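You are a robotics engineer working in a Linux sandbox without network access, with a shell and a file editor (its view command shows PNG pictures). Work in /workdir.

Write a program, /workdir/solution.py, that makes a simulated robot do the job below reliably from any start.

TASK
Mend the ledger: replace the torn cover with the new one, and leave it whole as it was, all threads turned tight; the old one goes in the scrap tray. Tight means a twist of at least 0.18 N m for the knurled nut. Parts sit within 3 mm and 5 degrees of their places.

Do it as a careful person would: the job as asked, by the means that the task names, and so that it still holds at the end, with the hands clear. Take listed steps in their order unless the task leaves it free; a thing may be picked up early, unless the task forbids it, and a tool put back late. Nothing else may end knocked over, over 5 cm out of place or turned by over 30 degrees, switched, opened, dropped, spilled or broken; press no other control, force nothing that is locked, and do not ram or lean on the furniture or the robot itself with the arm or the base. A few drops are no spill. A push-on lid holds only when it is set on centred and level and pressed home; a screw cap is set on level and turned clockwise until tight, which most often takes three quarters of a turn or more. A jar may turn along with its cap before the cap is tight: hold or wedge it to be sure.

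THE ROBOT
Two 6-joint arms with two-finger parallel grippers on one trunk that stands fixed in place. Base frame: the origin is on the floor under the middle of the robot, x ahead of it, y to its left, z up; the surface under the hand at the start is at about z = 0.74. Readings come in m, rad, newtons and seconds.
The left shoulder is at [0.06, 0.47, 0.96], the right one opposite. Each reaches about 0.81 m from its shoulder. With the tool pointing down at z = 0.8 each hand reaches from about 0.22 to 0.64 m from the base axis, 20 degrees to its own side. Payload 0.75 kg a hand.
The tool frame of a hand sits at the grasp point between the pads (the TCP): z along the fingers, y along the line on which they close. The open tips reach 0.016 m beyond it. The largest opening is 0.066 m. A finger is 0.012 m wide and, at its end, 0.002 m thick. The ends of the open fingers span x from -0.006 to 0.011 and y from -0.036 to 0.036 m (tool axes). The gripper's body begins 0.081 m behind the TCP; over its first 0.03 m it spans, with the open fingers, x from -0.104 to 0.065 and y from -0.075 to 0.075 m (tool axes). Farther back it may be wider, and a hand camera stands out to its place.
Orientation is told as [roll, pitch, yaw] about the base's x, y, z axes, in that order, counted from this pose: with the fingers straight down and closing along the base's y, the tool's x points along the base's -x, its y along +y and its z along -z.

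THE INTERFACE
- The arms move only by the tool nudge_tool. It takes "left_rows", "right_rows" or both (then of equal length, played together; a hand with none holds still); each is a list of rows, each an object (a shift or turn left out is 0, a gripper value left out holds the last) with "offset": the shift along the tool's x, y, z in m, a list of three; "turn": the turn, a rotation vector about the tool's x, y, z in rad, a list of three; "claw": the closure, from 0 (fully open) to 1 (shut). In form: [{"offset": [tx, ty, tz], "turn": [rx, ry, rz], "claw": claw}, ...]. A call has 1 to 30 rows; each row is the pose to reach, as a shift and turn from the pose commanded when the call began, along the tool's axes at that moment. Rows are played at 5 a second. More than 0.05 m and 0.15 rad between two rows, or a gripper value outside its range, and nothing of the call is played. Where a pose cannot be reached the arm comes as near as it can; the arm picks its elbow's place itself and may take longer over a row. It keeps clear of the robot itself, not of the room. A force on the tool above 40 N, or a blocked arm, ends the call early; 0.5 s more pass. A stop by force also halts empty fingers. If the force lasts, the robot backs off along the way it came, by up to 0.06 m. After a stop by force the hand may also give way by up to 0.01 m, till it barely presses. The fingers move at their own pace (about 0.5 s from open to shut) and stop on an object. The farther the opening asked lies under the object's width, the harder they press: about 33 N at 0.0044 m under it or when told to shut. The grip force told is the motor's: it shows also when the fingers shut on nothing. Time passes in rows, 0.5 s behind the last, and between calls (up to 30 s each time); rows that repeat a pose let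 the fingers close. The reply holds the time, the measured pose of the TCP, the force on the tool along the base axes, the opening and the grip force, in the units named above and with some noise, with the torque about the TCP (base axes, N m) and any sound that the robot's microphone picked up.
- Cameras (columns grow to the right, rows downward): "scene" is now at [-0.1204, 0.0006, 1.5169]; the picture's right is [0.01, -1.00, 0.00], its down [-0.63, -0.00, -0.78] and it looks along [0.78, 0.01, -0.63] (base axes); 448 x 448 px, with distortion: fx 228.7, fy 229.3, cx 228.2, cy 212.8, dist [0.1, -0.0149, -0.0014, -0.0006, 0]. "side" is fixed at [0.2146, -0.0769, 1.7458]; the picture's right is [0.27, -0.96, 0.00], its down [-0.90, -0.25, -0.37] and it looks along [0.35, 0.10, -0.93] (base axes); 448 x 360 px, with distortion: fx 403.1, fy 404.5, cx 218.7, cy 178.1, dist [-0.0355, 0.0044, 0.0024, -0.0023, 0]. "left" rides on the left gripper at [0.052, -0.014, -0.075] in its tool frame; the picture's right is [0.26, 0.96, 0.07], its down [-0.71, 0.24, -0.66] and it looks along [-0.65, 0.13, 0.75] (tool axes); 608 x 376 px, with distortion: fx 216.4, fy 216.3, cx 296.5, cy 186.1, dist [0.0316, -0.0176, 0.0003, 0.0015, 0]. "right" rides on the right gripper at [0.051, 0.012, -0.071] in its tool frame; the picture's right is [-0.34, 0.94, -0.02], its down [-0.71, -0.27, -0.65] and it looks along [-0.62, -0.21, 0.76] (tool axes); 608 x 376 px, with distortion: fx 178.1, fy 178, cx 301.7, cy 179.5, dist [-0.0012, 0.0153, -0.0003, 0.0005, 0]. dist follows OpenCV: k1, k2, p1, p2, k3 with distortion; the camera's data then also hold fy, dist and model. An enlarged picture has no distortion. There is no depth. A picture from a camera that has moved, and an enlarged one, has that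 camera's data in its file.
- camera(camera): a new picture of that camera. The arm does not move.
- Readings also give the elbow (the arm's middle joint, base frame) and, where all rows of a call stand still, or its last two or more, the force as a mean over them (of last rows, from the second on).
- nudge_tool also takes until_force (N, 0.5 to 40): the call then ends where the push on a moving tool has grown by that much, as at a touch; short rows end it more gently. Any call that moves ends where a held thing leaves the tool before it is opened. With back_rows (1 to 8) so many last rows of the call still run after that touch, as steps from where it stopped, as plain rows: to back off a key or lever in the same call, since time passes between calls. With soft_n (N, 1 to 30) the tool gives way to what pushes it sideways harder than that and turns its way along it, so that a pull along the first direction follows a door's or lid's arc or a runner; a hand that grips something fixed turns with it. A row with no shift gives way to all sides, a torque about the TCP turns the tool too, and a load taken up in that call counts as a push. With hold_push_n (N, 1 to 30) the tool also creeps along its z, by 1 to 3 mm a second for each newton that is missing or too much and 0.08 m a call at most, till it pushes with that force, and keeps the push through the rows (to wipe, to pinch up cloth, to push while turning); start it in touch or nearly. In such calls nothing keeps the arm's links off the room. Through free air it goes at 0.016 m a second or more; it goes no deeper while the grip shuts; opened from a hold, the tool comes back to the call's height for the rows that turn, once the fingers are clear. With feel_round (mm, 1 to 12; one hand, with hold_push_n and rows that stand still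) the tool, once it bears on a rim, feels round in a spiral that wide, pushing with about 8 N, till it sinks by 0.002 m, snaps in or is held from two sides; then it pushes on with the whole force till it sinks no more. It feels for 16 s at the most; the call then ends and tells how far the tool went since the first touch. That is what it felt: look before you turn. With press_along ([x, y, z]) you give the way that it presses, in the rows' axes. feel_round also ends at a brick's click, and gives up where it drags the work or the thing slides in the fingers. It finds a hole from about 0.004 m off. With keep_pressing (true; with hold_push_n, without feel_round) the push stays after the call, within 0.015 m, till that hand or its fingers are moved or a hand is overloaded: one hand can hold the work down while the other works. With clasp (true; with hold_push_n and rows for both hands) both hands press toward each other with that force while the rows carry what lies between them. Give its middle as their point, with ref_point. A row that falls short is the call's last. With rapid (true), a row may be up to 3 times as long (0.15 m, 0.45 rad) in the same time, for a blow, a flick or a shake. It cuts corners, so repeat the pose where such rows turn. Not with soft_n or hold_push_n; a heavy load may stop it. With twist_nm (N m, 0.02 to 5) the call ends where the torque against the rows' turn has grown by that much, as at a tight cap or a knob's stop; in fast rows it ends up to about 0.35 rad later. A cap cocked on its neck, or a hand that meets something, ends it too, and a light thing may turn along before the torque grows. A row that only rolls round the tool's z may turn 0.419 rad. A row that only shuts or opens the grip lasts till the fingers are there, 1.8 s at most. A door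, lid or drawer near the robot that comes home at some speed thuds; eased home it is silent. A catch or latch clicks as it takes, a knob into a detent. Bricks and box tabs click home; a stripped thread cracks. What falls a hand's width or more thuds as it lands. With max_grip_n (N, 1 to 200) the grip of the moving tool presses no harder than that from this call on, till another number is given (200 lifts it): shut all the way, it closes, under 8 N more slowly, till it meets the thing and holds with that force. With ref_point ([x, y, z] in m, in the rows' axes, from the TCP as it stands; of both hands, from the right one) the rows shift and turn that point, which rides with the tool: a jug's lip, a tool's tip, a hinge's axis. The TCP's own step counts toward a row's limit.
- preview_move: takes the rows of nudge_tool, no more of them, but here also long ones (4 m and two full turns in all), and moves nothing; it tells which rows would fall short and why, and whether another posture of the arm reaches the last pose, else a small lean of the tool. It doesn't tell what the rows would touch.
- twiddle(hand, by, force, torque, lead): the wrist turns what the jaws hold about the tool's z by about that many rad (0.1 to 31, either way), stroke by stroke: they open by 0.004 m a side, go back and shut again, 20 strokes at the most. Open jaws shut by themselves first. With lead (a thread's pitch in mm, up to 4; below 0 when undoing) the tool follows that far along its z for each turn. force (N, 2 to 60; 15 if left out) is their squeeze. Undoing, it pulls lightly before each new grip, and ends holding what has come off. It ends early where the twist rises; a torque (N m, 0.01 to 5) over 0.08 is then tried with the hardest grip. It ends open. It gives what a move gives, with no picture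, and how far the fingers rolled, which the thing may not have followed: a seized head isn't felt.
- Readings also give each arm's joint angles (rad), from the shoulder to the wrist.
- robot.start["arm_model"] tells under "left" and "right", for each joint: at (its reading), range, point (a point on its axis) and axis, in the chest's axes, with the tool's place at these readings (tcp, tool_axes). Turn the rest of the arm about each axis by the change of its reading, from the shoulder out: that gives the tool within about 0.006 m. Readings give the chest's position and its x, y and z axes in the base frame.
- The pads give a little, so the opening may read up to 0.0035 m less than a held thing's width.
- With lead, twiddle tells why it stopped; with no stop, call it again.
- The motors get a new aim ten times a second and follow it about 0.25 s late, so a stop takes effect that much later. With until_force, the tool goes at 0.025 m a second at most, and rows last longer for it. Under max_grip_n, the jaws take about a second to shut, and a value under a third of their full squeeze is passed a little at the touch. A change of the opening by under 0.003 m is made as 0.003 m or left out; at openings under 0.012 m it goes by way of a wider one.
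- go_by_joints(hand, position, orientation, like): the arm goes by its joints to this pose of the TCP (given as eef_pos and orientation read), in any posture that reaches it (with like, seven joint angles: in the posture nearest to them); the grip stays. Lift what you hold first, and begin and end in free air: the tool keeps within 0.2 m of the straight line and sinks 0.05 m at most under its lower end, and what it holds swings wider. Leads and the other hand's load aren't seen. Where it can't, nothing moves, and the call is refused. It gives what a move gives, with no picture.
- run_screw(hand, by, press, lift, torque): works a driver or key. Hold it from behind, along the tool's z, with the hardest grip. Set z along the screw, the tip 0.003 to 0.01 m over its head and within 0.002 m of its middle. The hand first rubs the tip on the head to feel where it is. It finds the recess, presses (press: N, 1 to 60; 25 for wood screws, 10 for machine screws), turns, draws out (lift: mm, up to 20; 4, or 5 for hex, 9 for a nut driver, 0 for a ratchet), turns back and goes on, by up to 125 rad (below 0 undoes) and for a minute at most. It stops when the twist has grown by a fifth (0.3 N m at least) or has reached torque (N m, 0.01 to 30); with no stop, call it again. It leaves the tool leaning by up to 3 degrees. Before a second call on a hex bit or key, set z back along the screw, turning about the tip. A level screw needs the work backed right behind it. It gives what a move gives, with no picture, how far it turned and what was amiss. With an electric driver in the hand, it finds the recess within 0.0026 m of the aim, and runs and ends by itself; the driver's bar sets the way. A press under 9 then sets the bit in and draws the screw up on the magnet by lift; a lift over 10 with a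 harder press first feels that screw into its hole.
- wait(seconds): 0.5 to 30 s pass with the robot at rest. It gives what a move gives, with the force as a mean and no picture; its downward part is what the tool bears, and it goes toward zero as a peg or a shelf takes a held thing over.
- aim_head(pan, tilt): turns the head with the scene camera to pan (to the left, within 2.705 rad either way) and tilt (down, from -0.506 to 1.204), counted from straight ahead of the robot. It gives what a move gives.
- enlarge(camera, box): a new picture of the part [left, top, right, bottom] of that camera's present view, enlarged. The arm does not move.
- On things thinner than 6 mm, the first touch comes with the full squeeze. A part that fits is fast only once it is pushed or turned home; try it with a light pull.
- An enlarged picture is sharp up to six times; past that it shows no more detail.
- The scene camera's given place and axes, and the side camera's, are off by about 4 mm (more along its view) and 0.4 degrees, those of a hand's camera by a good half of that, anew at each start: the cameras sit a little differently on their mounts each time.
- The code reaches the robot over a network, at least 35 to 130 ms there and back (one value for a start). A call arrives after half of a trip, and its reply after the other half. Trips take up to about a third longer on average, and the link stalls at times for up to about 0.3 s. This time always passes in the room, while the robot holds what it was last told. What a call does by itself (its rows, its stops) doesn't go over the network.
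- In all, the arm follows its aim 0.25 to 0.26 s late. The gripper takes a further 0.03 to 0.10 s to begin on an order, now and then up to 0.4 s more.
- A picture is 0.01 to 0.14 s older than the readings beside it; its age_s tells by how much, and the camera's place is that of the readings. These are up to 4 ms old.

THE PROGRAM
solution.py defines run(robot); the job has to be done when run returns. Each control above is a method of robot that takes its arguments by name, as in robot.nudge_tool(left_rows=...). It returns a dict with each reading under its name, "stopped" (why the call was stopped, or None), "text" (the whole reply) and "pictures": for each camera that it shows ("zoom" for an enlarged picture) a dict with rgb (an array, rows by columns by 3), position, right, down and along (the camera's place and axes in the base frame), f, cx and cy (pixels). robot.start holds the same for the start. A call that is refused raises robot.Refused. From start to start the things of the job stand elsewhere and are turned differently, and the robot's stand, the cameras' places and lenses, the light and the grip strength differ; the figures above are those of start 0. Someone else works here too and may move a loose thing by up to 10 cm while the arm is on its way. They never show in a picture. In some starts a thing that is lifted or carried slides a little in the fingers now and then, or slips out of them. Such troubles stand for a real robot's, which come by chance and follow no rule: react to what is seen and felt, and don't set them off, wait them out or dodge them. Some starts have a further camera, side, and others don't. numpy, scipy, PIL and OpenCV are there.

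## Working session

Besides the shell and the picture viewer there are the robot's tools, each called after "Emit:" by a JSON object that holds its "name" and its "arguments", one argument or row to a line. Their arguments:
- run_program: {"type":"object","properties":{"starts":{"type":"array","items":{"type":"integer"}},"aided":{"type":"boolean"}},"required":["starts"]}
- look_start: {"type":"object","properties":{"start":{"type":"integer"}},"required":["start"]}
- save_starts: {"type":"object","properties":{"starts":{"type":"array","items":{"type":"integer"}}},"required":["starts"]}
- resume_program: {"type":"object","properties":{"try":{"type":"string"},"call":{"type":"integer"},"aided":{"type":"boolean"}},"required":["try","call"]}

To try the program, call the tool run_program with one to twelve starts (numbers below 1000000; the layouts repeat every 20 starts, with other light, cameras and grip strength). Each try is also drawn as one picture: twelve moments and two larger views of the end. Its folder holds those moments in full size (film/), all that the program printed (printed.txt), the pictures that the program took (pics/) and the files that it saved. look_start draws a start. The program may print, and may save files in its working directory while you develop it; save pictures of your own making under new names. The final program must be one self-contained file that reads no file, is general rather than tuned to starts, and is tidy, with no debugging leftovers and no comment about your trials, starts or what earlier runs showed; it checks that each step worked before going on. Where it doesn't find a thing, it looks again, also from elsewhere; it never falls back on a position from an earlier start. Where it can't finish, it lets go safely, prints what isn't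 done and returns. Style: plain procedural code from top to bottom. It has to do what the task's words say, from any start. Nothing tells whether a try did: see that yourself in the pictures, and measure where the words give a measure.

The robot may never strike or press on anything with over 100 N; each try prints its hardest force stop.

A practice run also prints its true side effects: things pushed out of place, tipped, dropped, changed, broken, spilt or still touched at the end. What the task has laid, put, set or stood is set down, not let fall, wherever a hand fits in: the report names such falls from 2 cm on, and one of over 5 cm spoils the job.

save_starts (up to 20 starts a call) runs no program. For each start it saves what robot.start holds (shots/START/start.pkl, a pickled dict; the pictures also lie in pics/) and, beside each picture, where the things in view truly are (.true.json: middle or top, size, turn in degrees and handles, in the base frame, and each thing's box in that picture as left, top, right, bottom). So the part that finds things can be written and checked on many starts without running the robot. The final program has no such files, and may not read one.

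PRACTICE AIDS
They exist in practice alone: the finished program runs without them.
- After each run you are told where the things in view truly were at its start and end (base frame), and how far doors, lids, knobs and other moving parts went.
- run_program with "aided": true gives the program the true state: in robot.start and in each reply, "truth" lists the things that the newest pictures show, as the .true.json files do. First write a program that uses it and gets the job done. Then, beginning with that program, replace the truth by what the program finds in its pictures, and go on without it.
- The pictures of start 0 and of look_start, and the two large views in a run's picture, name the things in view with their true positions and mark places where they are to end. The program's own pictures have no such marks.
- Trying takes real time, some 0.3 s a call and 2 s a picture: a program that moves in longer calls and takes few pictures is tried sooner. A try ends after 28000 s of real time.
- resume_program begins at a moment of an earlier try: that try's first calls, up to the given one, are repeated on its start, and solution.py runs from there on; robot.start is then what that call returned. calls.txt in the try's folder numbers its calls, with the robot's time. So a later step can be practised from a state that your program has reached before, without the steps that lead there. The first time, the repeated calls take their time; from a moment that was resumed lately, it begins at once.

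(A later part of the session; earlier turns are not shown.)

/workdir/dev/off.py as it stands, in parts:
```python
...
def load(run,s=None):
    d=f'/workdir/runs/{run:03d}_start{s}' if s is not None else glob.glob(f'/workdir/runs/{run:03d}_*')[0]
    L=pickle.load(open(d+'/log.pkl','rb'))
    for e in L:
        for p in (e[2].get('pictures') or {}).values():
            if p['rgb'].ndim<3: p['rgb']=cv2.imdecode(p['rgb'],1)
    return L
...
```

```bash
cd /workdir/dev; python v.py 24 5 362 399; grep -E '^3[5-9].*fit' ../runs/024_start5/dbg.txt | cut -c1-120;  python - <<'E'
from lib import *
L=load(24,5)
for i in range(364,400):
    r=L[i][2]; T=[t for t in r.get('truth',[]) if t['name']=='knurled nut' and t['centre'][0]<.45]
    if 'roll' in r['who']: print(i,len(L[i][1]['right_rows']),r['t'],r['right_joint angles'][6],r['right_grasp_force'],[(t['centre'],t['yaw'],t.get('tilt')) for t in T])
E
```

```text
362 circle_down>creep r [ 369.7 -165.9  811.5] F [-1 -2  2] Mz 0.06 w 26.3 
    362 TRUE back [435 -99 761 -92   0] new  [ 435 -100  772  -92    0] knur [ 369 -162  795    0    0] knur [ 550 -434  739    0    0] torn [463 213 744 108   0] scra [462 220 736 -72   0]
363 set_nut_on>creep r [ 369.8 -165.9  810.4] F [-7 -6  5] Mz -0.06 w 26.3 
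364 let_go>set_opening r [ 369.6 -166.1  810.3] F [-2 -2 -1] Mz 0.04 w 44.2 
365 reach_nut>set_opening r [ 369.6 -166.1  810.3] F [-2 -3 -1] Mz 0.06 w 44.2 
366 withdraw>glide r [ 370.1 -165.9  856.8] F [ 0  0 -5] Mz 0.1 w 44.2 
367 move_over>travel r [ 367.1 -169.5  859.4] F [ 0  1 -5] Mz 0.07 w 44.2 
368 move_over>glide r [ 368.5 -168.4  840.7] F [0 0 3] Mz -0.05 w 44.2 
371 reach_nut>glide r [ 369.2 -165.8  814.1] F [1 1 2] Mz 0.03 w 44.2 
372 settle>creep r [ 369.8 -167.   809.9] F [-5 -5  3] Mz -0.07 w 44.2 
373 settle>creep r [ 369.2 -166.   809.8] F [ 1  3 -6] Mz 0.1 w 44.2 
374 settle>creep r [ 370.8 -165.2  811.6] F [ 6  5 -4] Mz 0.0 w 44.2 
375 settle>creep r [ 370.1 -164.6  811.2] F [-2 -1  3] Mz -0.08 w 44.2 
376 wind_up>roll r [ 366.2 -168.6  811.4] F [-1 -1  0] Mz -0.1 w 44.2 
379 spin_down>roll r [ 366.1 -168.4  811.3] F [0 1 0] Mz -0.19 w 27.3 STOP
380 wind_up>roll r [ 371.2 -163.   816. ] F [ 0  0 -3] Mz 0.05 w 43.9 
383 settle>creep r [ 370.7 -162.7  816.3] F [-6 -6  1] Mz -0.16 w 43.9 
384 settle>creep r [ 371.7 -162.9  816.2] F [-3 -2  1] Mz 0.18 w 43.9 
385 settle>creep r [ 370.1 -162.2  816.3] F [-5 -5  1] Mz 0.18 w 43.9 
386 settle>creep r [ 371.5 -163.1  816.6] F [-6 -8  2] Mz 0.07 w 43.9 
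387 tighten>roll r [ 374.3 -165.7  817.3] F [-3 -4  3] Mz 0.13 w 26.5 
388 tighten>roll r [ 374.4 -165.9  817. ] F [ 2  2 -1] Mz 0.18 w 26.5 
389 let_go>set_opening r [ 374.5 -165.8  817.3] F [ 0  0 -5] Mz -0.18 w 43.7 
390 wind_up>roll r [ 368.  -166.3  817.5] F [-5 -5  2] Mz -0.1 w 43.7 
393 settle>creep r [ 368.  -167.7  817.1] F [-5 -4  1] Mz -0.13 w 43.7 
394 settle>creep r [ 366.9 -166.5  817.4] F [-2 -2  2] Mz -0.11 w 43.7 
395 settle>creep r [ 368.  -167.7  817.2] F [-5 -4  2] Mz 0.04 w 43.7 
396 settle>creep r [ 366.9 -166.4  817.3] F [-4 -4  2] Mz -0.08 w 43.7 
397 spin_down>roll r [ 375.7 -163.6  822.6] F [-5 -7  4] Mz 0.08 w 0.0 
398 spin_down>roll r [ 373.  -168.1  822.2] F [ 0 -2  8] Mz 0.21 w 0.0 
399 spin_down>roll r [ 372.8 -167.6  822.1] F [-1 -2  7] Mz 0.17 w 0.0 
355 t535   fit nut0 0.95/0.88 8 d [ 1.1  1.3 -1.1] [0. 0. 0.] -> [ 367.9 -168.7  832.3] 2.3 0.4
357 t536   fit tip0 0.90/0.94 4 d [-0.  0. -0.] [ 0.  0. -0.] -> [ 367.3 -167.9  785.3] -2.3 0.0
370 t555   fit nut0 0.77/0.70 12 d [ 0.2 -0.1 -0.9] [-0.  0.  0.] -> [ 368.3 -167.2  790.5] 2.0 0.9
378 t564   fit nut0 0.88/0.84 16 d [-1.  -0.1 -1.2] [-0.  0.  0.] -> [ 367.  -167.5  790.1] 2.0 0.9
382 t571   fit nut0 0.83/0.65 14 d [ 0.4  0.5 -0.4] [0. 0. 0.] -> [ 368.1 -166.8  790.1] 0.0 0.0
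392 t591   fit nut0 0.88/0.81 16 d [-0.3 -1.1 -0.6] [0. 0. 0.] -> [ 367.7 -168.1  789.9] 0.0 0.0
376 12 563.4 -2.848 0.0 [([0.369, -0.162, 0.794], 148.0, 0)]
379 30 567.3 -2.805 11.3 [([0.369, -0.162, 0.794], 145.0, 0)]
380 11 570.3 -0.319 0.1 [([0.369, -0.162, 0.794], 145.0, 0)]
387 29 583.9 0.286 29.8 [([0.369, -0.163, 0.794], 110.0, 0)]
388 6 585.7 0.351 29.9 [([0.369, -0.163, 0.794], 106.0, 0)]
390 13 590.4 -2.861 0.1 [([0.369, -0.163, 0.794], 106.0, 0)]
397 30 605.8 -0.318 22.6 [([0.369, -0.162, 0.794], 108.0, 0)]
398 30 613.9 2.634 23.5 [([0.369, -0.162, 0.794], 78.0, 0)]
399 2 614.9 2.834 22.7 [([0.369, -0.162, 0.794], 75.0, 0)]
```

```bash
cd /workdir/dev; wc -l src/*.py; cat src/e_motion.py src/d_arm.py
```

```text
   75 src/a_geometry.py
   65 src/b_shapes.py
  235 src/c_vision.py
  129 src/d_arm.py
  133 src/e_motion.py
  151 src/f_find.py
  100 src/g_calibrate.py
  126 src/h_handling.py
   76 src/i_room.py
  137 src/j_nuts.py
  177 src/k_covers.py
   42 src/l_job.py
 1446 total

# ---------------------------------------------------------------- moving

FRICTION = np.array([0.0035, 0.012, 0.009, 0.005, 0.003, 0.007])
STIFFNESS = np.array([120.0, 240.0, 200.0, 45.0, 45.0, 18.0])
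FULL_OPENING = 0.066
command = {}
held = {}


class Trouble(Exception):
    """A step has not worked."""


def act(control, **arguments):
    reply = control(**arguments)
    readings.update(reply)
    for hand, (name, grip) in held.items():
        place[name] = hand_pose(hand) @ grip
    return reply


def sag(joints):
    """How far its own weight bends the arm's joints past their aim."""
    forearm = np.sin(joints[1] + joints[2])
    return np.array([0, 0.0167 * (np.sin(joints[1] + 0.2) + 0.5 * forearm), 0.01 * forearm, 0, 0, 0])


def leverage(hand, joints):
    """How the tool shifts and turns with each joint."""
    now = tool_pose(hand, joints)
    nearby = [tool_pose(hand, joints + 0.001 * one) for one in np.eye(6)]
    return np.transpose([np.r_[near[:3, 3] - now[:3, 3], turn_of(near @ inv(now))] for near in nearby]) / 0.001


def travel(robot, hand, pose):
    """Go through free air to a pose, roughly."""
    joints = read_joints(hand, pose)
    goal = tool_pose(hand, joints - sag(joints))
    angles = Rotation.from_matrix((goal @ DOWN)[:3, :3]).as_euler("xyz")
    act(robot.go_by_joints, hand=hand, position=goal[:3, 3].tolist(), orientation=angles.tolist())
    command[hand] = goal


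def play(robot, hand, goals, claws, **options):
    """Command these poses row by row; tells why the rows were stopped, or None."""
    for first in range(0, len(goals), 30):
        steps = [inv(command[hand]) @ goal for goal in goals[first:first + 30]]
        rows = [{"offset": step[:3, 3].tolist(), "turn": turn_of(step).tolist()} for step in steps]
        for row, claw in zip(rows, claws[first:]):
            if claw is not None:
                row["claw"] = claw
        reply = act(robot.nudge_tool, **{hand + "_rows": rows}, **options)
        command[hand] = command[hand] @ steps[-1]
        if reply["stopped"]:
            command[hand] = read_pose(hand)
            if "twist_nm" not in options:
                raise Trouble(f"the {hand} hand was stopped: {reply['stopped']}")
            return reply["stopped"]
    return None


def follow(robot, hand, path, push=(0, 0, 0), width=None, **options):
    """Run the joints along a path, each led by as much as its friction, its weight and the push hold it back.

    Given a width, the hand first stops pushing on whatever it touches and works its fingers.
    """
    path = np.array([joints_for(hand, read_pose(hand)), *path])
    claws = [] if width is None else [None, None, 1 - width / FULL_OPENING]
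    goals = [tool_pose(hand, path[0] - sag(path[0]))] * len(claws)
    for k, joints in enumerate(path):
        heading = path[min(k + 2, len(path) - 1)] - path[max(k - 2, 0)]
        lead = FRICTION * np.clip(heading / 0.0015, -1, 1) + push @ leverage(hand, joints)[:3] / STIFFNESS
        goals.append(tool_pose(hand, joints + lead - sag(joints)))
    return play(robot, hand, goals, claws, **options)


def glide(robot, hand, *poses, pace=0.02, **options):
    """Move in straight lines through the poses, by pace metres a row."""
    path, last = [], hand_pose(hand)
    for pose in poses:
        step = inv(last) @ pose
        count = int(max(norm(step[:3, 3]) / pace, norm(turn_of(step)) / min(5 * pace, 0.1))) + 1
        path += [read_joints(hand, between(last, pose, (k + 1) / count)) for k in range(count)]
        last = pose
    return follow(robot, hand, path, **options)


def miss_of(hand, pose):
    now = hand_pose(hand)
    return np.r_[pose[:3, 3] - now[:3, 3], turn_of(pose @ inv(now))]


def creep(robot, hand, *poses, pace=0.003, **options):
    """Small moves that spare the arm's two stickiest joints, at the price of a slight lean."""
    joints = joints_for(hand, read_pose(hand))
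    effect = leverage(hand, joints)[np.ix_([0, 1, 2, 5], [1, 3, 4, 5])]
    path, last = [], np.zeros(4)
    for pose in poses:
        miss = miss_of(hand, pose)[[0, 1, 2, 5]]
        for step in np.linspace(last, miss, int(norm((miss - last)[:3]) / pace) + 2)[1:]:
            path.append(joints + np.insert(np.linalg.solve(effect, step), [0, 1], 0))
        last = miss
    return follow(robot, hand, path, **options)


def settle(robot, hand, pose, within=0.001):
    """Creep up to a pose till the hand is close enough."""
    for _ in range(4):
        if norm(miss_of(hand, pose)[:3] * (1, 1, 0.7)) > within:
            creep(robot, hand, pose)


def set_opening(robot, hand, width):
    follow(robot, hand, [], width=width, max_grip_n=200)


def facing(hand, spot, roll=0.0):
    """The hand straight down at a spot, with its last joint at roll."""
    x, y, _ = spot - SHOULDER[hand]
    return at(*spot) @ about(z=np.arctan2(y, x) - roll) @ DOWN


def withdraw(robot, hand):
    """Lift a hand clear of everything on the table."""
    low = table["height"] + 0.12 - hand_pose(hand)[2, 3]
    if low > 0.015:
        glide(robot, hand, at(z=low) @ hand_pose(hand), pace=0.012)


def park(robot, hand):
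    withdraw(robot, hand)
    travel(robot, hand, facing(hand, SHOULDER[hand] * (1, 1.1, 1) + (0.22, 0, 0.08)))

# ---------------------------------------------------------------- the arms

SHOULDER = {"left": np.array([0.06, 0.47, 0.96]), "right": np.array([0.06, -0.47, 0.96])}
UPPER_ARM = (0.05955, 0.0, 0.3)
FOREARM = 0.3
WRIST = 0.19974

# What separates a reading from the truth, each at its likely extent: the arm's footing (6),
# the joints' zeros (6), the sag of shoulder and elbow (2) and the camera's mount (6).
FLAW_SPREAD = np.array([0.01] * 3 + [0.006] * 3 + [0.012, 0.02, 0.02, 0.035, 0.035, 0.035]
                       + [0.01] * 2 + [0.002, 0.002, 0.004] + [0.004] * 3)
flaws = {hand: np.zeros(len(FLAW_SPREAD)) for hand in SHOULDER}
readings = {}


def tool_pose(hand, joints):
    return (pose_of(SHOULDER[hand], joints[0] * UP) @ about(y=joints[1])
            @ pose_of(UPPER_ARM, (0, joints[2], 0)) @ pose_of(FOREARM * UP, joints[3] * UP)
            @ about(y=joints[4]) @ pose_of(WRIST * UP, joints[5] * UP))


def wrist_from_shoulder(hand, pose):
    return pose[..., :3, 3] - WRIST * pose[..., :3, 2] - SHOULDER[hand]


def joints_for(hand, pose):
    x, y, z = wrist_from_shoulder(hand, pose)
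    upper, crook = norm(UPPER_ARM), np.arctan2(UPPER_ARM[0], UPPER_ARM[2])
    bend = np.arccos(min((x * x + y * y + z * z - upper ** 2 - FOREARM ** 2) / (2 * upper * FOREARM), 1))
    swing = np.arctan2(y, x)
    lean = np.arctan2(np.hypot(x, y), z) - np.arctan2(FOREARM * np.sin(bend), upper + FOREARM * np.cos(bend))
    rest = about(y=-lean - bend) @ about(z=-swing) @ pose
    return np.array([swing, lean - crook, bend + crook, np.arctan2(rest[1, 2], rest[0, 2]),
                     tilt_of(rest), np.arctan2(rest[2, 1], -rest[2, 0])])


def joint_flaws(flaw, joints):
    forearm = np.sin(joints[1] + joints[2])
    return flaw[6:12] + np.array([0, flaw[12] * (np.sin(joints[1] + 0.2) + 0.5 * forearm), flaw[13] * forearm, 0, 0, 0])


def true_pose(hand, read, flaw):
    joints = joints_for(hand, read)
    return pose_of(flaw[:3], flaw[3:6]) @ tool_pose(hand, joints + joint_flaws(flaw, joints))


def read_joints(hand, pose):
    """The joint readings at which the hand truly has this pose."""
    flaw = flaws[hand]
    joints = joints_for(hand, inv(pose_of(flaw[:3], flaw[3:6])) @ pose)
    return joints - joint_flaws(flaw, joints - joint_flaws(flaw, joints))


def read_pose(hand):
    roll, pitch, yaw = readings[hand + "_orientation"]
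    return at(*readings[hand + "_eef_pos"]) @ about(z=yaw) @ about(y=pitch) @ about(x=roll) @ DOWN


def hand_pose(hand):
    return true_pose(hand, read_pose(hand), flaws[hand])


def opening(hand):
    return readings[hand + "_gripper_width"]


def camera_pose(hand, view, flaw):
    return true_pose(hand, view["read"], flaw) @ view["mount"] @ pose_of(flaw[14:17], flaw[17:])


def hand_view(hand, picture):
    """A hand camera's picture at its true pose, with the fingers masked out."""
    view = view_of(picture)
    view["read"] = read_pose(hand)
    view["mount"] = inv(view["read"]) @ view["pose"]
    view["pose"] = camera_pose(hand, view, flaws[hand])
    finger = np.vstack([block(-0.008, 0.013, -0.002, 0.005, 0.018, 0.018),
                        block(-0.016, 0.021, -0.002, 0.04, -0.03, -0.07)])
    carriage = block(-0.02, 0.021, 0, 0.075, -0.055, -0.075)
    for corners in (finger, carriage):
        for side in (-1, 1):
            spots = pixels(view, (corners + (0, opening(hand) / 2, 0)) * (1, side, 1), view["mount"])
            cv2.fillConvexPoly(view["clear"], cv2.convexHull(spots.astype(np.int32)), 0)
    return view


def sightings(view, names, shift, turn):
    """The edge points found in a view whose own pose is in doubt: on the things, and in the picture."""
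    places, share, count = fit([view], names, freedom(view["pose"], [shift] * 3, [turn] * 3), place)
    if share < 0.45 or count < 20:
        return None
    edges = expected_edges(view, names, places)
    gaps, found = match_edges(view, edges, 3)
    return {"view": view, "share": share, "name": edges["name"], "normal": edges["normal"],
            "point": carry(place[names[0]] @ inv(places[names[0]]), edges["point"]),
            "spot": pixels(view, edges["point"]) + gaps[:, None] * edges["normal"],
            "weight": found * np.sqrt(0.1 * edges["weight"]) / edge_noise(edges)}


def solve_flaws(hand, seen, groups):
    """Find the arm's flaws and the things' places that explain all sightings at once."""
    splits = np.cumsum([len(FLAW_SPREAD)] + [len(ways) for _, ways in groups])

    def misses(unknowns):
        flaw, *amounts = np.split(unknowns, splits)
        motions = {name: np.eye(4) for name in place}
        for (names, ways), amount in zip(groups, amounts):
            motions = moved(motions, names, ways, amount)
        result = []
        for sight in seen:
            points = sight["point"].copy()
            for name, motion in motions.items():
                points[sight["name"] == name] = carry(motion, points[sight["name"] == name])
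            spots = pixels(sight["view"], points, camera_pose(hand, sight["view"], flaw * FLAW_SPREAD))
            result.append(((spots - sight["spot"]) * sight["normal"]).sum(1) * sight["weight"])
        return result

    def softened(unknowns):
        miss = np.concatenate(misses(unknowns))
        return np.r_[miss / (1 + (miss / 0.5) ** 2) ** 0.3, unknowns]

    unknowns = least_squares(softened, np.zeros(splits[-1]), ftol=1e-4, max_nfev=60).x
    flaw, *amounts = np.split(unknowns, splits)
    flaws[hand] = flaw * FLAW_SPREAD
    for (names, ways), amount in zip(groups, amounts):
        accept(moved(place, names, ways, amount))
    return [np.median(abs(miss[miss != 0])) for miss in misses(unknowns)]
```

```bash
cd /workdir/dev; cat src/h_handling.py src/i_room.py
```

```text
# ---------------------------------------------------------------- handling

CARRY_HEIGHT = 0.105
SPINE_GRIP = 0.022
SPINE_OPENING = 0.047
NUT_GRIP = 0.0195
NUT_OPENING = 0.044
PADS = np.array([0.0027, 0.0, 0.0])


def look(robot, hand, names, shift=0.004, turn=0.03, rise=0.0005, lean=0.003):
    """Check and correct the place of things in a new picture from the hand."""
    view = steady_view(robot, hand)
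    middle = at(*corners_of(names).mean(0)) @ about(z=yaw_of(place[names[0]]))
    for wider in (1, 3):
        ways = freedom(middle, (wider * shift, wider * shift, rise), (lean, lean, wider * turn))
        places, share, count = fit([view], names, ways, place)
        if share > 0.45 and count > 15:
            accept(places)
            return
    raise Trouble(f"the {LABELS[names[0]]} isn't where it was")


def brass_view(robot, camera, points):
    """A close view that shows only how yellow things are, which the glints on brass hardly change."""
    view = snap(robot, camera, points)
    yellow = view["tone"] @ np.float32([0.5, 0.5, -1])
    view["tone"] = 5 + yellow[..., None] * np.float32([1, 1, -2]) / 3
    for key in ("tone", "clear"):
        view[key] = cv2.resize(view[key], None, fx=1 / 3, fy=1 / 3, interpolation=cv2.INTER_AREA)
    view["focal"], view["middle"] = view["focal"] / 3, (view["middle"] - 1) / 3
    return view


def see_brass(robot, name, doubt=0.003):
    """Check and correct the place of a nut or a post, at its known height, in the right hand's view."""
    margins = 1.5 * doubt * block(-1, 1, -1, 1, 0, 0)
    act(robot.wait, seconds=0.5)
    view = brass_view(robot, "right", np.vstack([corners_of([name]) + margin for margin in margins]))
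    places, share, count = fit([view], [name], freedom(place[name], (doubt, doubt, 0.002)), place)
    if share < 0.5 or count < 3:
        raise Trouble(f"the {LABELS[name]} isn't where it should be")
    was, now = corners_of([name]).mean(0), corners_of([name], places).mean(0)
    place[name] = at(*shadow(now, view["pose"][:3, 3], was[2]) - was[:2]) @ place[name]


def raised(pose, height=CARRY_HEIGHT):
    """The pose, at least this high over the table."""
    return at(z=max(table["height"] + height - pose[2, 3], 0)) @ pose


def move_over(robot, hand, pose):
    """Up, across and down to a pose."""
    if hand in held:
        glide(robot, hand, raised(hand_pose(hand)), raised(pose), pose, pace=0.016)
        return
    withdraw(robot, hand)
    travel(robot, hand, raised(pose, 0.13))
    glide(robot, hand, pose)


def note_grip(hand, name):
    held[hand] = (name, inv(hand_pose(hand)) @ place[name])


def grip(robot, hand, name):
    """Shut the fingers on a nut or a cover's spine."""
    set_opening(robot, hand, 0)
    check_grip(hand, name)
    note_grip(hand, name)


def check_grip(hand, name):
    width = (0.0258 if name.startswith("nut") else 0.0325) * size[name][0]
    if abs(opening(hand) - width) > 0.004:
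        raise Trouble(f"the fingers don't have the {LABELS[name]}")


def let_go(robot, hand, width):
    held.pop(hand, None)
    set_opening(robot, hand, width)


def holding_at(hand, pose):
    """The hand's pose that gives what it holds this pose."""
    return pose @ inv(held[hand][1])


def nut_over(spot):
    """The upright right hand's pose that brings the underside of the nut in it to a spot."""
    pose = facing("right", spot)
    return at(*spot - (pose @ held["right"][1])[:3, 3]) @ pose


def touch_down(robot, hand, pose):
    """Lower the hand to a pose and on, till what it holds bears on something."""
    glide(robot, hand, at(z=0.006) @ pose, pace=0.008)
    for depth in np.arange(0.003, 0.016, 0.003):
        goal = at(z=-depth) @ pose
        creep(robot, hand, goal)
        if miss_of(hand, goal)[2] < -0.0022:
            follow(robot, hand, [])
            return
    raise Trouble(f"nothing bears the {LABELS[held[hand][0]]}")


def circle_down(robot, seat, first, last, radius, twist=0.0):
    """Sink from one height over a seat to another in widening circles, so that a hole finds its post."""
    turns = [at(share * radius * np.cos(k), share * radius * np.sin(k), first + share * (last - first))
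             @ seat @ about(z=twist * np.sin(0.6 * k)) for k, share in enumerate(np.linspace(0.15, 1, 22))]
    creep(robot, "right", *turns, at(z=last - 0.0005) @ seat, pace=0.004)


def roll(robot, spot, angle, pace=0.36, **options):
    """Turn the right hand's last joint to an angle, while its wrist keeps the pads' middle at a spot."""
    joints, start = joints_for("right", read_pose("right")), hand_pose("right")
    effect = leverage("right", joints)[:3, [1, 3, 4]]
    drift = spot - carry(start, PADS)
    drift[2] *= abs(drift[2]) > 0.0015
    turn, path = angle - joints[5], []
    for share in np.linspace(0, 1, int(abs(turn) / pace) + 2)[1:]:
        orbit = carry(start @ about(z=share * turn), PADS) - carry(start, PADS)
        shoulder, swing, pitch = np.linalg.solve(effect, share * drift - orbit)
        path.append(joints + (0, shoulder, 0, swing, pitch, share * turn))
    return follow(robot, "right", path, rapid=pace > 0.12, **options)


# ---------------------------------------------------------------- room on the table

FINGER_ROOM = 0.062


def footprint(name, pose):
    """Points spread over a thing's underside."""
    corners = SHAPES[name][0][0] * size[name]
    xs, ys, _ = np.linspace(corners.min(0), corners.max(0), 2 + int(np.ptp(corners) / 0.022)).T
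    return carry(pose, [(x, y, 0) for x in xs for y in ys])


def gap_to(name, pose, points):
    """How far points lie from a thing's footprint; below zero inside it."""
    corners = SHAPES[name][0][0][:, :2] * size[name][:2]
    local = (points[..., :2] - pose[:2, 3]) @ level(pose)[:2, :2]
    beyond = np.maximum(corners.min(0) - local, local - corners.max(0))
    return norm(np.maximum(beyond, 0)) + np.minimum(beyond.max(-1), 0)


def map_room():
    """Map how far each spot is from the table's edge and from foreign things, and from these alone."""
    known = np.zeros(MAP_SHAPE, np.uint8)
    for _, ring, _, _ in outlines(place, table["view"]["pose"][:3, 3]):
        paint(known, ring, 1)
    free = cv2.morphologyEx(table["bare"] | cv2.dilate(known, np.ones((9, 9))), cv2.MORPH_CLOSE, np.ones((5, 5)))
    before = np.uint8(np.cumsum(table["top"], 0) < 4)
    table["room"] = CELL * cv2.distanceTransform(free & table["top"], cv2.DIST_L2, 5)
    table["headroom"] = CELL * cv2.distanceTransform(free | before, cv2.DIST_L2, 5)


def mapped(key, points):
    cells = np.clip(np.rint((points[..., :2] - MAP_CORNER) / CELL), 0, np.subtract(MAP_SHAPE, 1)).astype(int)
    return table[key][cells[..., 0], cells[..., 1]]


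def on_table(pose):
    return at(z=table["height"] - pose[2, 3]) @ level(pose)


def free_pose(hand, name, others, reach):
    """The nearest pose at which a thing lies on the table, within reach and at given gaps from the others."""
    middle = footprint(name, at()).mean(0)
    handles = [(x * size[name][0] * (name == "ledger"), 0, 0) for x in POST_X]
    steps = 0.03 * np.sinh(np.linspace(-3, 3, 51))
    shifts = np.stack(np.meshgrid(steps, steps, 0), -1).reshape(-1, 1, 3)
    found = []
    for yaw in np.linspace(-0.42, 0.42, 13):
        pose = on_table(place[name]) @ at(*middle) @ about(z=yaw) @ at(*-middle)
        body, grips = footprint(name, pose) + shifts, carry(pose, handles) + shifts
        margins = [mapped("room", body.mean(1, keepdims=True)) - 0.06 - middle[1] * (name != "ledger") / 2,
                   mapped("headroom", body) - 0.01, mapped("headroom", grips) - 0.1,
                   reach - reach_of(hand, grips), reach_of(hand, grips) - 0.25]
        for other, there, gap in others:
            margins += [gap_to(other, there, body) - gap, gap_to(other, there, grips) - FINGER_ROOM - 0.006]
        lack = np.maximum(-np.transpose([margin.min(1) for margin in margins]), 0)
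        cost = 30 * norm(lack) + np.hypot(norm(shifts[:, 0]), 0.1 * yaw)
        found.append((cost.min(), at(*shifts[cost.argmin(), 0]) @ pose))
    return min(found, key=lambda entry: entry[0])[1]


def neighbours(name):
    return [(other, place[other], 0.05 if other.startswith("nut") else 0.025) for other in place if other != name]


def lay_aside(robot, hand):
    """Set what a hand holds down on the nearest free spot."""
    name = held[hand][0]
    spot = free_pose(hand, name, neighbours(name), 0.53)
    pose = nut_over(spot[:3, 3]) if name.startswith("nut") else holding_at(hand, spot)
    move_over(robot, hand, at(z=0.02) @ pose)
    touch_down(robot, hand, pose)
    let_go(robot, hand, NUT_OPENING)
    place[name] = on_table(place[name])
```

```bash
cd /workdir/dev; cat src/j_nuts.py src/l_job.py
```

```text
# ---------------------------------------------------------------- the nuts

STROKE = 2.85
TIGHT = 0.22


def grip_spot(name):
    return place[name][:3, 3] + NUT_GRIP * UP


def reach_nut(robot, name):
    """Bring the open fingers down round a nut."""
    set_opening(robot, "right", NUT_OPENING)
    move_over(robot, "right", facing("right", grip_spot(name) + 0.03 * UP))
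    see_brass(robot, name, 0.004)
    pose = facing("right", grip_spot(name)) @ at(*-PADS)
    glide(robot, "right", at(z=0.02) @ pose, at(z=0.003) @ pose, pace=0.008)
    settle(robot, "right", pose, 0.0008)


def wind_up(robot, name, angle):
    """Turn the open fingers round a nut to an angle, and centre them on it."""
    roll(robot, grip_spot(name), angle, width=NUT_OPENING, max_grip_n=200)
    see_brass(robot, name)
    now = hand_pose("right")
    settle(robot, "right", at(*grip_spot(name) - carry(now, PADS)) @ now, 0.0013)


def note_thread(name, rise):
    """Keep track of a nut's height on its thread."""
    spine = (place["ledger"] @ on_ledger(name))[2, 3]
    place[name] = at(*place[name][:2, 3], np.clip(place[name][2, 3] + rise, spine, spine + THREAD_START))


def comes_free(robot):
    """Lift the gripped nut a little, and tell whether the ledger stays down."""
    low = hand_pose("right")
    settle(robot, "right", at(z=0.012) @ low, 0.003)
    hinge = place["ledger"] @ at(y=0.144)
    places, _, _ = fit([steady_view(robot, "right")], book[:2], freedom(hinge, (0.003, 0.003, 0), (0.06, 0, 0.02)), place)
    if places["ledger"][2, 3] - place["ledger"][2, 3] < 0.005:
        return True
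    settle(robot, "right", low, 0.002)
    return False


def unscrew(robot, index):
    """Undo a nut and lift it off its post."""
    name, post = f"nut{index}", f"tip{index}"
    reach_nut(robot, name)
    for stroke in range(13):
        wind_up(robot, name, STROKE)
        note_thread(name, 0.0009)
        roll(robot, grip_spot(name), -STROKE, width=0)
        check_grip("right", name)
        in_fingers = inv(hand_pose("right")) @ place[name]
        if stroke >= 6 and stroke % 2 == 0 and comes_free(robot):
            break
    else:
        raise Trouble(f"the {LABELS[name]} doesn't come off")
    book[book.index(name)] = post
    place[post] = place[name] @ at(z=-THREAD_START)
    held["right"] = (name, in_fingers)
    glide(robot, "right", raised(hand_pose("right")), pace=0.008)
    roll(robot, carry(hand_pose("right"), PADS), 0)


def take_nut_off(robot, index):
    if f"nut{index}" in book:
        unscrew(robot, index)
        lay_aside(robot, "right")


def set_nut_on(robot, index):
    """Fetch a nut and set it over the plain tip of its post."""
    name, post = f"nut{index}", f"tip{index}"
    reach_nut(robot, name)
    grip(robot, "right", name)
    for _ in range(5):
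        move_over(robot, "right", nut_over(place[post][:3, 3] + 0.05 * UP))
        see_brass(robot, post, 0.004)
        beside = place[post][:3, 3] - 0.4 * POST_X[index] * place["ledger"][:3, 0]
        glide(robot, "right", nut_over(beside + 0.02 * UP))
        touch_down(robot, "right", nut_over(beside))
        place[name] = at(*place[name][:2, 3], beside[2])
        note_grip("right", name)
        glide(robot, "right", nut_over(beside + 0.02 * UP), nut_over(place[post][:3, 3] + 0.05 * UP), pace=0.01)
        see_brass(robot, name, 0.002)
        note_grip("right", name)
        see_brass(robot, post)
        seat = nut_over(place[post][:3, 3] + THREAD_START * UP)
        glide(robot, "right", at(z=0.01) @ seat, pace=0.008)
        settle(robot, "right", at(z=0.008) @ seat)
        circle_down(robot, seat, 0.0045, 0.0015, 0.003)
        creep(robot, "right", at(z=-0.002) @ hand_pose("right"))
        if miss_of("right", seat)[2] > -0.002:
            let_go(robot, "right", NUT_OPENING)
            book[book.index(post)] = name
            del place[post]
            return
    raise Trouble(f"the {LABELS[name]} doesn't go on its post")


def spin_down(robot, name):
    """Spin a nut on with a light grip till it resists."""
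    for stroke in range(10):
        wind_up(robot, name, -STROKE)
        note_thread(name, -0.00085)
        pace = 0.36 if 0 < stroke < 6 else 0.1
        if roll(robot, grip_spot(name), STROKE, pace, width=0, twist_nm=0.07, max_grip_n=14):
            return
        check_grip("right", name)
    raise Trouble(f"the {LABELS[name]} doesn't take the thread")


def tighten(robot, name):
    """Turn a seated nut on slowly with the hardest grip; tells whether the twist rose to tight."""
    wind_up(robot, name, -0.3)
    tight = roll(robot, grip_spot(name), 0.3, 0.025, width=0, twist_nm=TIGHT)
    roll(robot, carry(hand_pose("right"), PADS), joints_for("right", read_pose("right"))[5] + 0.08, 0.02)
    check_grip("right", name)
    let_go(robot, "right", NUT_OPENING)
    return tight


def put_nut_on(robot, index):
    name = f"nut{index}"
    if name not in book:
        set_nut_on(robot, index)
    reach_nut(robot, name)
    for _ in range(3):
        spin_down(robot, name)
        if tighten(robot, name):
            return
    raise Trouble(f"the {LABELS[name]} doesn't get tight")


# ---------------------------------------------------------------- the job

def take_stock(robot):
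    """See afresh where all the things are."""
    overview(robot)
    find(robot, {name: on_ledger(name) for name in book}, rise=0.001, lean=0.005)
    if "new" not in book:
        find(robot, {"new": at()}, book, rise=0.001, lean=0)
    known = size["tray"]
    find(robot, {"tray": at()}, book, rise=0, lean=0, stretches=[(0.01, 0, 0), (0, 0.01, 0)])
    size["tray"] = known
    perched = "new" not in book and gap_to("ledger", place["ledger"], footprint("new", place["new"])).min() < -0.004
    place.update({name: tipped(on_table(place["ledger"]), 0.024 * perched) @ on_ledger(name) for name in book})
    map_room()


def put_ledger_back(robot):
    """Return the ledger to where it lay, if the work has taken it away from there."""
    for _ in range(3):
        take_stock(robot)
        off = inv(table["home"] @ at(*COVER_MIDDLE)) @ place["ledger"] @ at(*COVER_MIDDLE)
        if norm(off[:2, 3]) < 0.025 and abs(yaw_of(off)) < 0.25:
            return
        shift_ledger(robot, table["home"])
    raise Trouble("the ledger doesn't go back to its place")


STEPS = [("finding the ledger and the new cover", ready_right), ("finding the scrap tray", ready_left),
         ("making room", make_room),
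         ("taking the first nut off", take_nut_off, 0), ("taking the second nut off", take_nut_off, 1),
         ("scrapping the torn cover", scrap_torn_cover), ("fitting the new cover", fit_new_cover),
         ("screwing the first nut tight", put_nut_on, 0), ("screwing the second nut tight", put_nut_on, 1),
         ("putting the ledger back in its place", put_ledger_back)]


def run(robot):
    readings.update(robot.start)
    for _, step, *arguments in STEPS:
        step(robot, *arguments)
    overview(robot)
```

```bash
cd /workdir/dev; cat src/k_covers.py
```

```text
# ---------------------------------------------------------------- the covers

END_GRIP = 0.082
END_PITCH = 0.5
PITCHES = (0.0, 0.15, 0.3, END_PITCH)
NUT_REACH = 0.565


def spine_grasp(hand, cover, back, pitch):
    """A hand's pose across a cover's spine, back from its middle; the left hand comes from the other end."""
    return cover @ about(z=np.pi * (hand == "left")) @ at(-back, 0, SPINE_GRIP) @ about(y=-pitch) @ DOWN


def easy_grasp(name):
    """The right hand's plainest grasp on a loose cover that is in reach and has room beside the ledger, or None."""
    grasps = [(back, pitch) for back in (0.0, 0.025, -0.025, 0.05, -0.05) for pitch in PITCHES]
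    for grasp in sorted(grasps, key=lambda grasp: abs(grasp[0]) + 0.2 * grasp[1]):
        pose = spine_grasp("right", place[name], *grasp)
        if gap_to("ledger", place["ledger"], pose[:3, 3]) > FINGER_ROOM and overreach("right", raised(pose)) < 0:
            return grasp
    return None


def take_cover(robot, hand, name, back, pitch, **doubts):
    set_opening(robot, hand, SPINE_OPENING)
    move_over(robot, hand, spine_grasp(hand, place[name], back, pitch) @ at(z=-0.07))
    look(robot, hand, book if name in book else [name], **doubts)
    pose = spine_grasp(hand, place[name], back, pitch)
    seen = place[name]
    glide(robot, hand, pose @ at(z=-0.03), pose @ at(z=-0.002), pace=0.008)
    settle(robot, hand, pose, 0.0015)
    grip(robot, hand, name)
    held[hand] = (name, inv(hand_pose(hand)) @ seen)


def see_cover_held(robot, hand):
    """See how a cover lies in the fingers."""
    name = held[hand][0]
    view = steady_view(robot, hand)
    for wider in (1, 3):
        ways = freedom(hand_pose(hand) @ at(z=0.01), (0.003, 0.001, 0.002), (0.02, 0.04, 0.02))
        places, share, _ = fit([view], [name], np.multiply(ways, wider), place)
        if share > 0.5:
            accept(places)
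            note_grip(hand, name)
            return
    raise Trouble(f"the {LABELS[name]} has shifted in the fingers")


def tipped(pose, angle):
    """The pose of a cover or of the ledger with its spine raised about the free edge."""
    width = 0.144 * size["ledger"][1]
    return pose @ at(y=width) @ about(x=-angle) @ at(y=-width)


def shift_ledger(robot, goal):
    """Ease the ledger's spine off the table and drag it to a pose."""
    cover = book[1]
    ends = place[cover], goal @ on_ledger(cover)
    pitches = [pitch for pitch in PITCHES
               if all(overreach("right", at(z=0.06) @ spine_grasp("right", end, 0, pitch)) < 0 for end in ends)]
    if not pitches:
        raise Trouble("the ledger is out of reach")
    take_cover(robot, "right", cover, 0, pitches[0])
    first, last, down = (holding_at("right", pose @ on_ledger(cover)) for pose in
                         (tipped(on_table(place["ledger"]), 0.06), tipped(goal, 0.06), tipped(goal, 0.01)))
    del held["right"]
    glide(robot, "right", first, pace=0.003, push=6 * UP)
    glide(robot, "right", last, pace=0.004, push=6 * UP + 2 * unit(last[:3, 3] - first[:3, 3]))
    glide(robot, "right", down, pace=0.003)
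    let_go(robot, "right", SPINE_OPENING)


def slide_new_cover(robot, grasp, kept_free):
    """Tip the new cover, so that what lies on it slides off, and draw it along the table to a free place."""
    goal = free_pose("right", "new", neighbours("new") + [("ledger", pose, 0.025) for pose in kept_free], 0.54)
    take_cover(robot, "right", "new", *grasp)
    start = on_table(place["new"])
    path = [tipped(start, 0.2), tipped(between(start, goal, 0.3), 0.42), tipped(goal, 0.42), tipped(goal, 0.05)]
    glide(robot, "right", *(holding_at("right", pose) for pose in path), pace=0.008)
    touch_down(robot, "right", holding_at("right", goal))
    let_go(robot, "right", SPINE_OPENING)


def make_room(robot):
    """Get the new cover clear of the ledger, and both within the right hand's reach."""
    for _ in range(7):
        take_stock(robot)
        tray = ("tray", place["tray"], 0.005)
        far = max(reach_of("right", place[nut][:3, 3]) for nut in book[2:]) > NUT_REACH
        goal = free_pose("right", "ledger", [tray], NUT_REACH - 0.013) if far else place["ledger"]
        body = footprint("new", place["new"])
        gaps = [gap_to("ledger", pose, body).min() for pose in (place["ledger"], goal)]
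        grasp = easy_grasp("new")
        if grasp is None:
            fingers = ("tip0", place["new"], FINGER_ROOM + 0.002)
            shift_ledger(robot, free_pose("right", "ledger", [tray, fingers], 0.65))
        elif min(gaps) < 0.003 or grasp != (0, 0):
            beyond = [place["ledger"] @ at(x, 0.16) for x in (-0.2, 0, 0.2) if gaps[0] < 0]
            slide_new_cover(robot, grasp, [goal] + beyond)
        elif far:
            shift_ledger(robot, goal)
        else:
            return
    raise Trouble("the ledger and the new cover don't come apart and within reach")


def hand_over(robot):
    """Lift the torn cover with the right hand and pass it to the left."""
    take_cover(robot, "right", "torn", END_GRIP, END_PITCH)
    if "torn" in book:
        book[:] = ["ledger", "post0", "post1"]
        for index in (0, 1):
            place[f"post{index}"] = place.pop(f"tip{index}")
    glide(robot, "right", at(z=0.05) @ hand_pose("right"), pace=0.005)
    see_cover_held(robot, "right")
    meeting = at(0.48, 0, table["height"] + 0.085) @ about(z=np.pi / 2)
    move_over(robot, "right", holding_at("right", meeting))
    take_cover(robot, "left", "torn", END_GRIP, END_PITCH, rise=0.004, lean=0.02)
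    let_go(robot, "right", SPINE_OPENING)
    glide(robot, "right", hand_pose("right") @ at(z=-0.07))
    park(robot, "right")


def scrap_torn_cover(robot):
    """Take the torn cover off and lay it in the tray."""
    hand_over(robot)
    see_cover_held(robot, "left")
    tray = place["tray"]
    turn = about(z=np.pi * (tray[:3, 0] @ (tray[:3, 3] - SHOULDER["left"]) > 0))
    spare = 0.218 * size["tray"][1] - 0.16 * size["torn"][1]
    inside = turn @ at(0, np.clip(0.036 - spare / 2, 0, spare / 2 - 0.007) - 0.064 * size["torn"][1], 0.004)
    move_over(robot, "left", holding_at("left", tray @ inside @ at(0.03, 0.11, 0.08)))
    look(robot, "left", ["tray"])
    see_cover_held(robot, "left")
    pose = holding_at("left", place["tray"] @ inside)
    glide(robot, "left", at(z=0.075) @ pose, at(z=0.045) @ pose, pace=0.012)
    touch_down(robot, "left", pose)
    let_go(robot, "left", opening("left") + 0.007)
    park(robot, "left")


def fit_new_cover(robot):
    """Lower the new cover over the two posts."""
    posts = ["post0", "post1"]
    set_opening(robot, "right", FULL_OPENING)
    for post in posts:
        move_over(robot, "right", facing("right", place[post][:3, 3] + 0.06 * UP))
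        see_brass(robot, post, 0.005)
    first, last = (place[post][:3, 3] for post in posts)
    bed = at(*(first + last) / 2 - SPINE_TOP * size["new"][0] * UP) @ about(z=np.arctan2(*(last - first)[1::-1]))
    place["ledger"] = bed @ inv(on_ledger("new"))
    take_cover(robot, "right", "new", 0, 0)
    for _ in range(4):
        move_over(robot, "right", holding_at("right", bed @ at(-0.04, 0.038, 0.045)))
        before = place["post0"][:3, 3]
        see_cover_held(robot, "right")
        see_brass(robot, "post0")
        bed = at(*place["post0"][:3, 3] - before) @ bed
        seat = holding_at("right", bed)
        glide(robot, "right", at(z=0.04) @ seat, at(z=0.033) @ seat, pace=0.008)
        settle(robot, "right", at(z=0.031) @ seat)
        circle_down(robot, seat, 0.027, 0.0225, 0.003, 0.012)
        creep(robot, "right", at(z=-0.008) @ hand_pose("right"))
        if miss_of("right", seat)[2] > -0.018:
            break
    else:
        raise Trouble("the new cover doesn't go over the posts")
    touch_down(robot, "right", at(*-miss_of("right", seat)[:2]) @ seat)
    if miss_of("right", seat)[2] < -0.003:
        raise Trouble("the new cover sticks on the posts")
    let_go(robot, "right", SPINE_OPENING)
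    book[:] = ["ledger", "new", "tip0", "tip1"]
    del place["post0"], place["post1"]
    place.update({name: on_table(place["new"]) @ on_ledger(name) for name in book})
```

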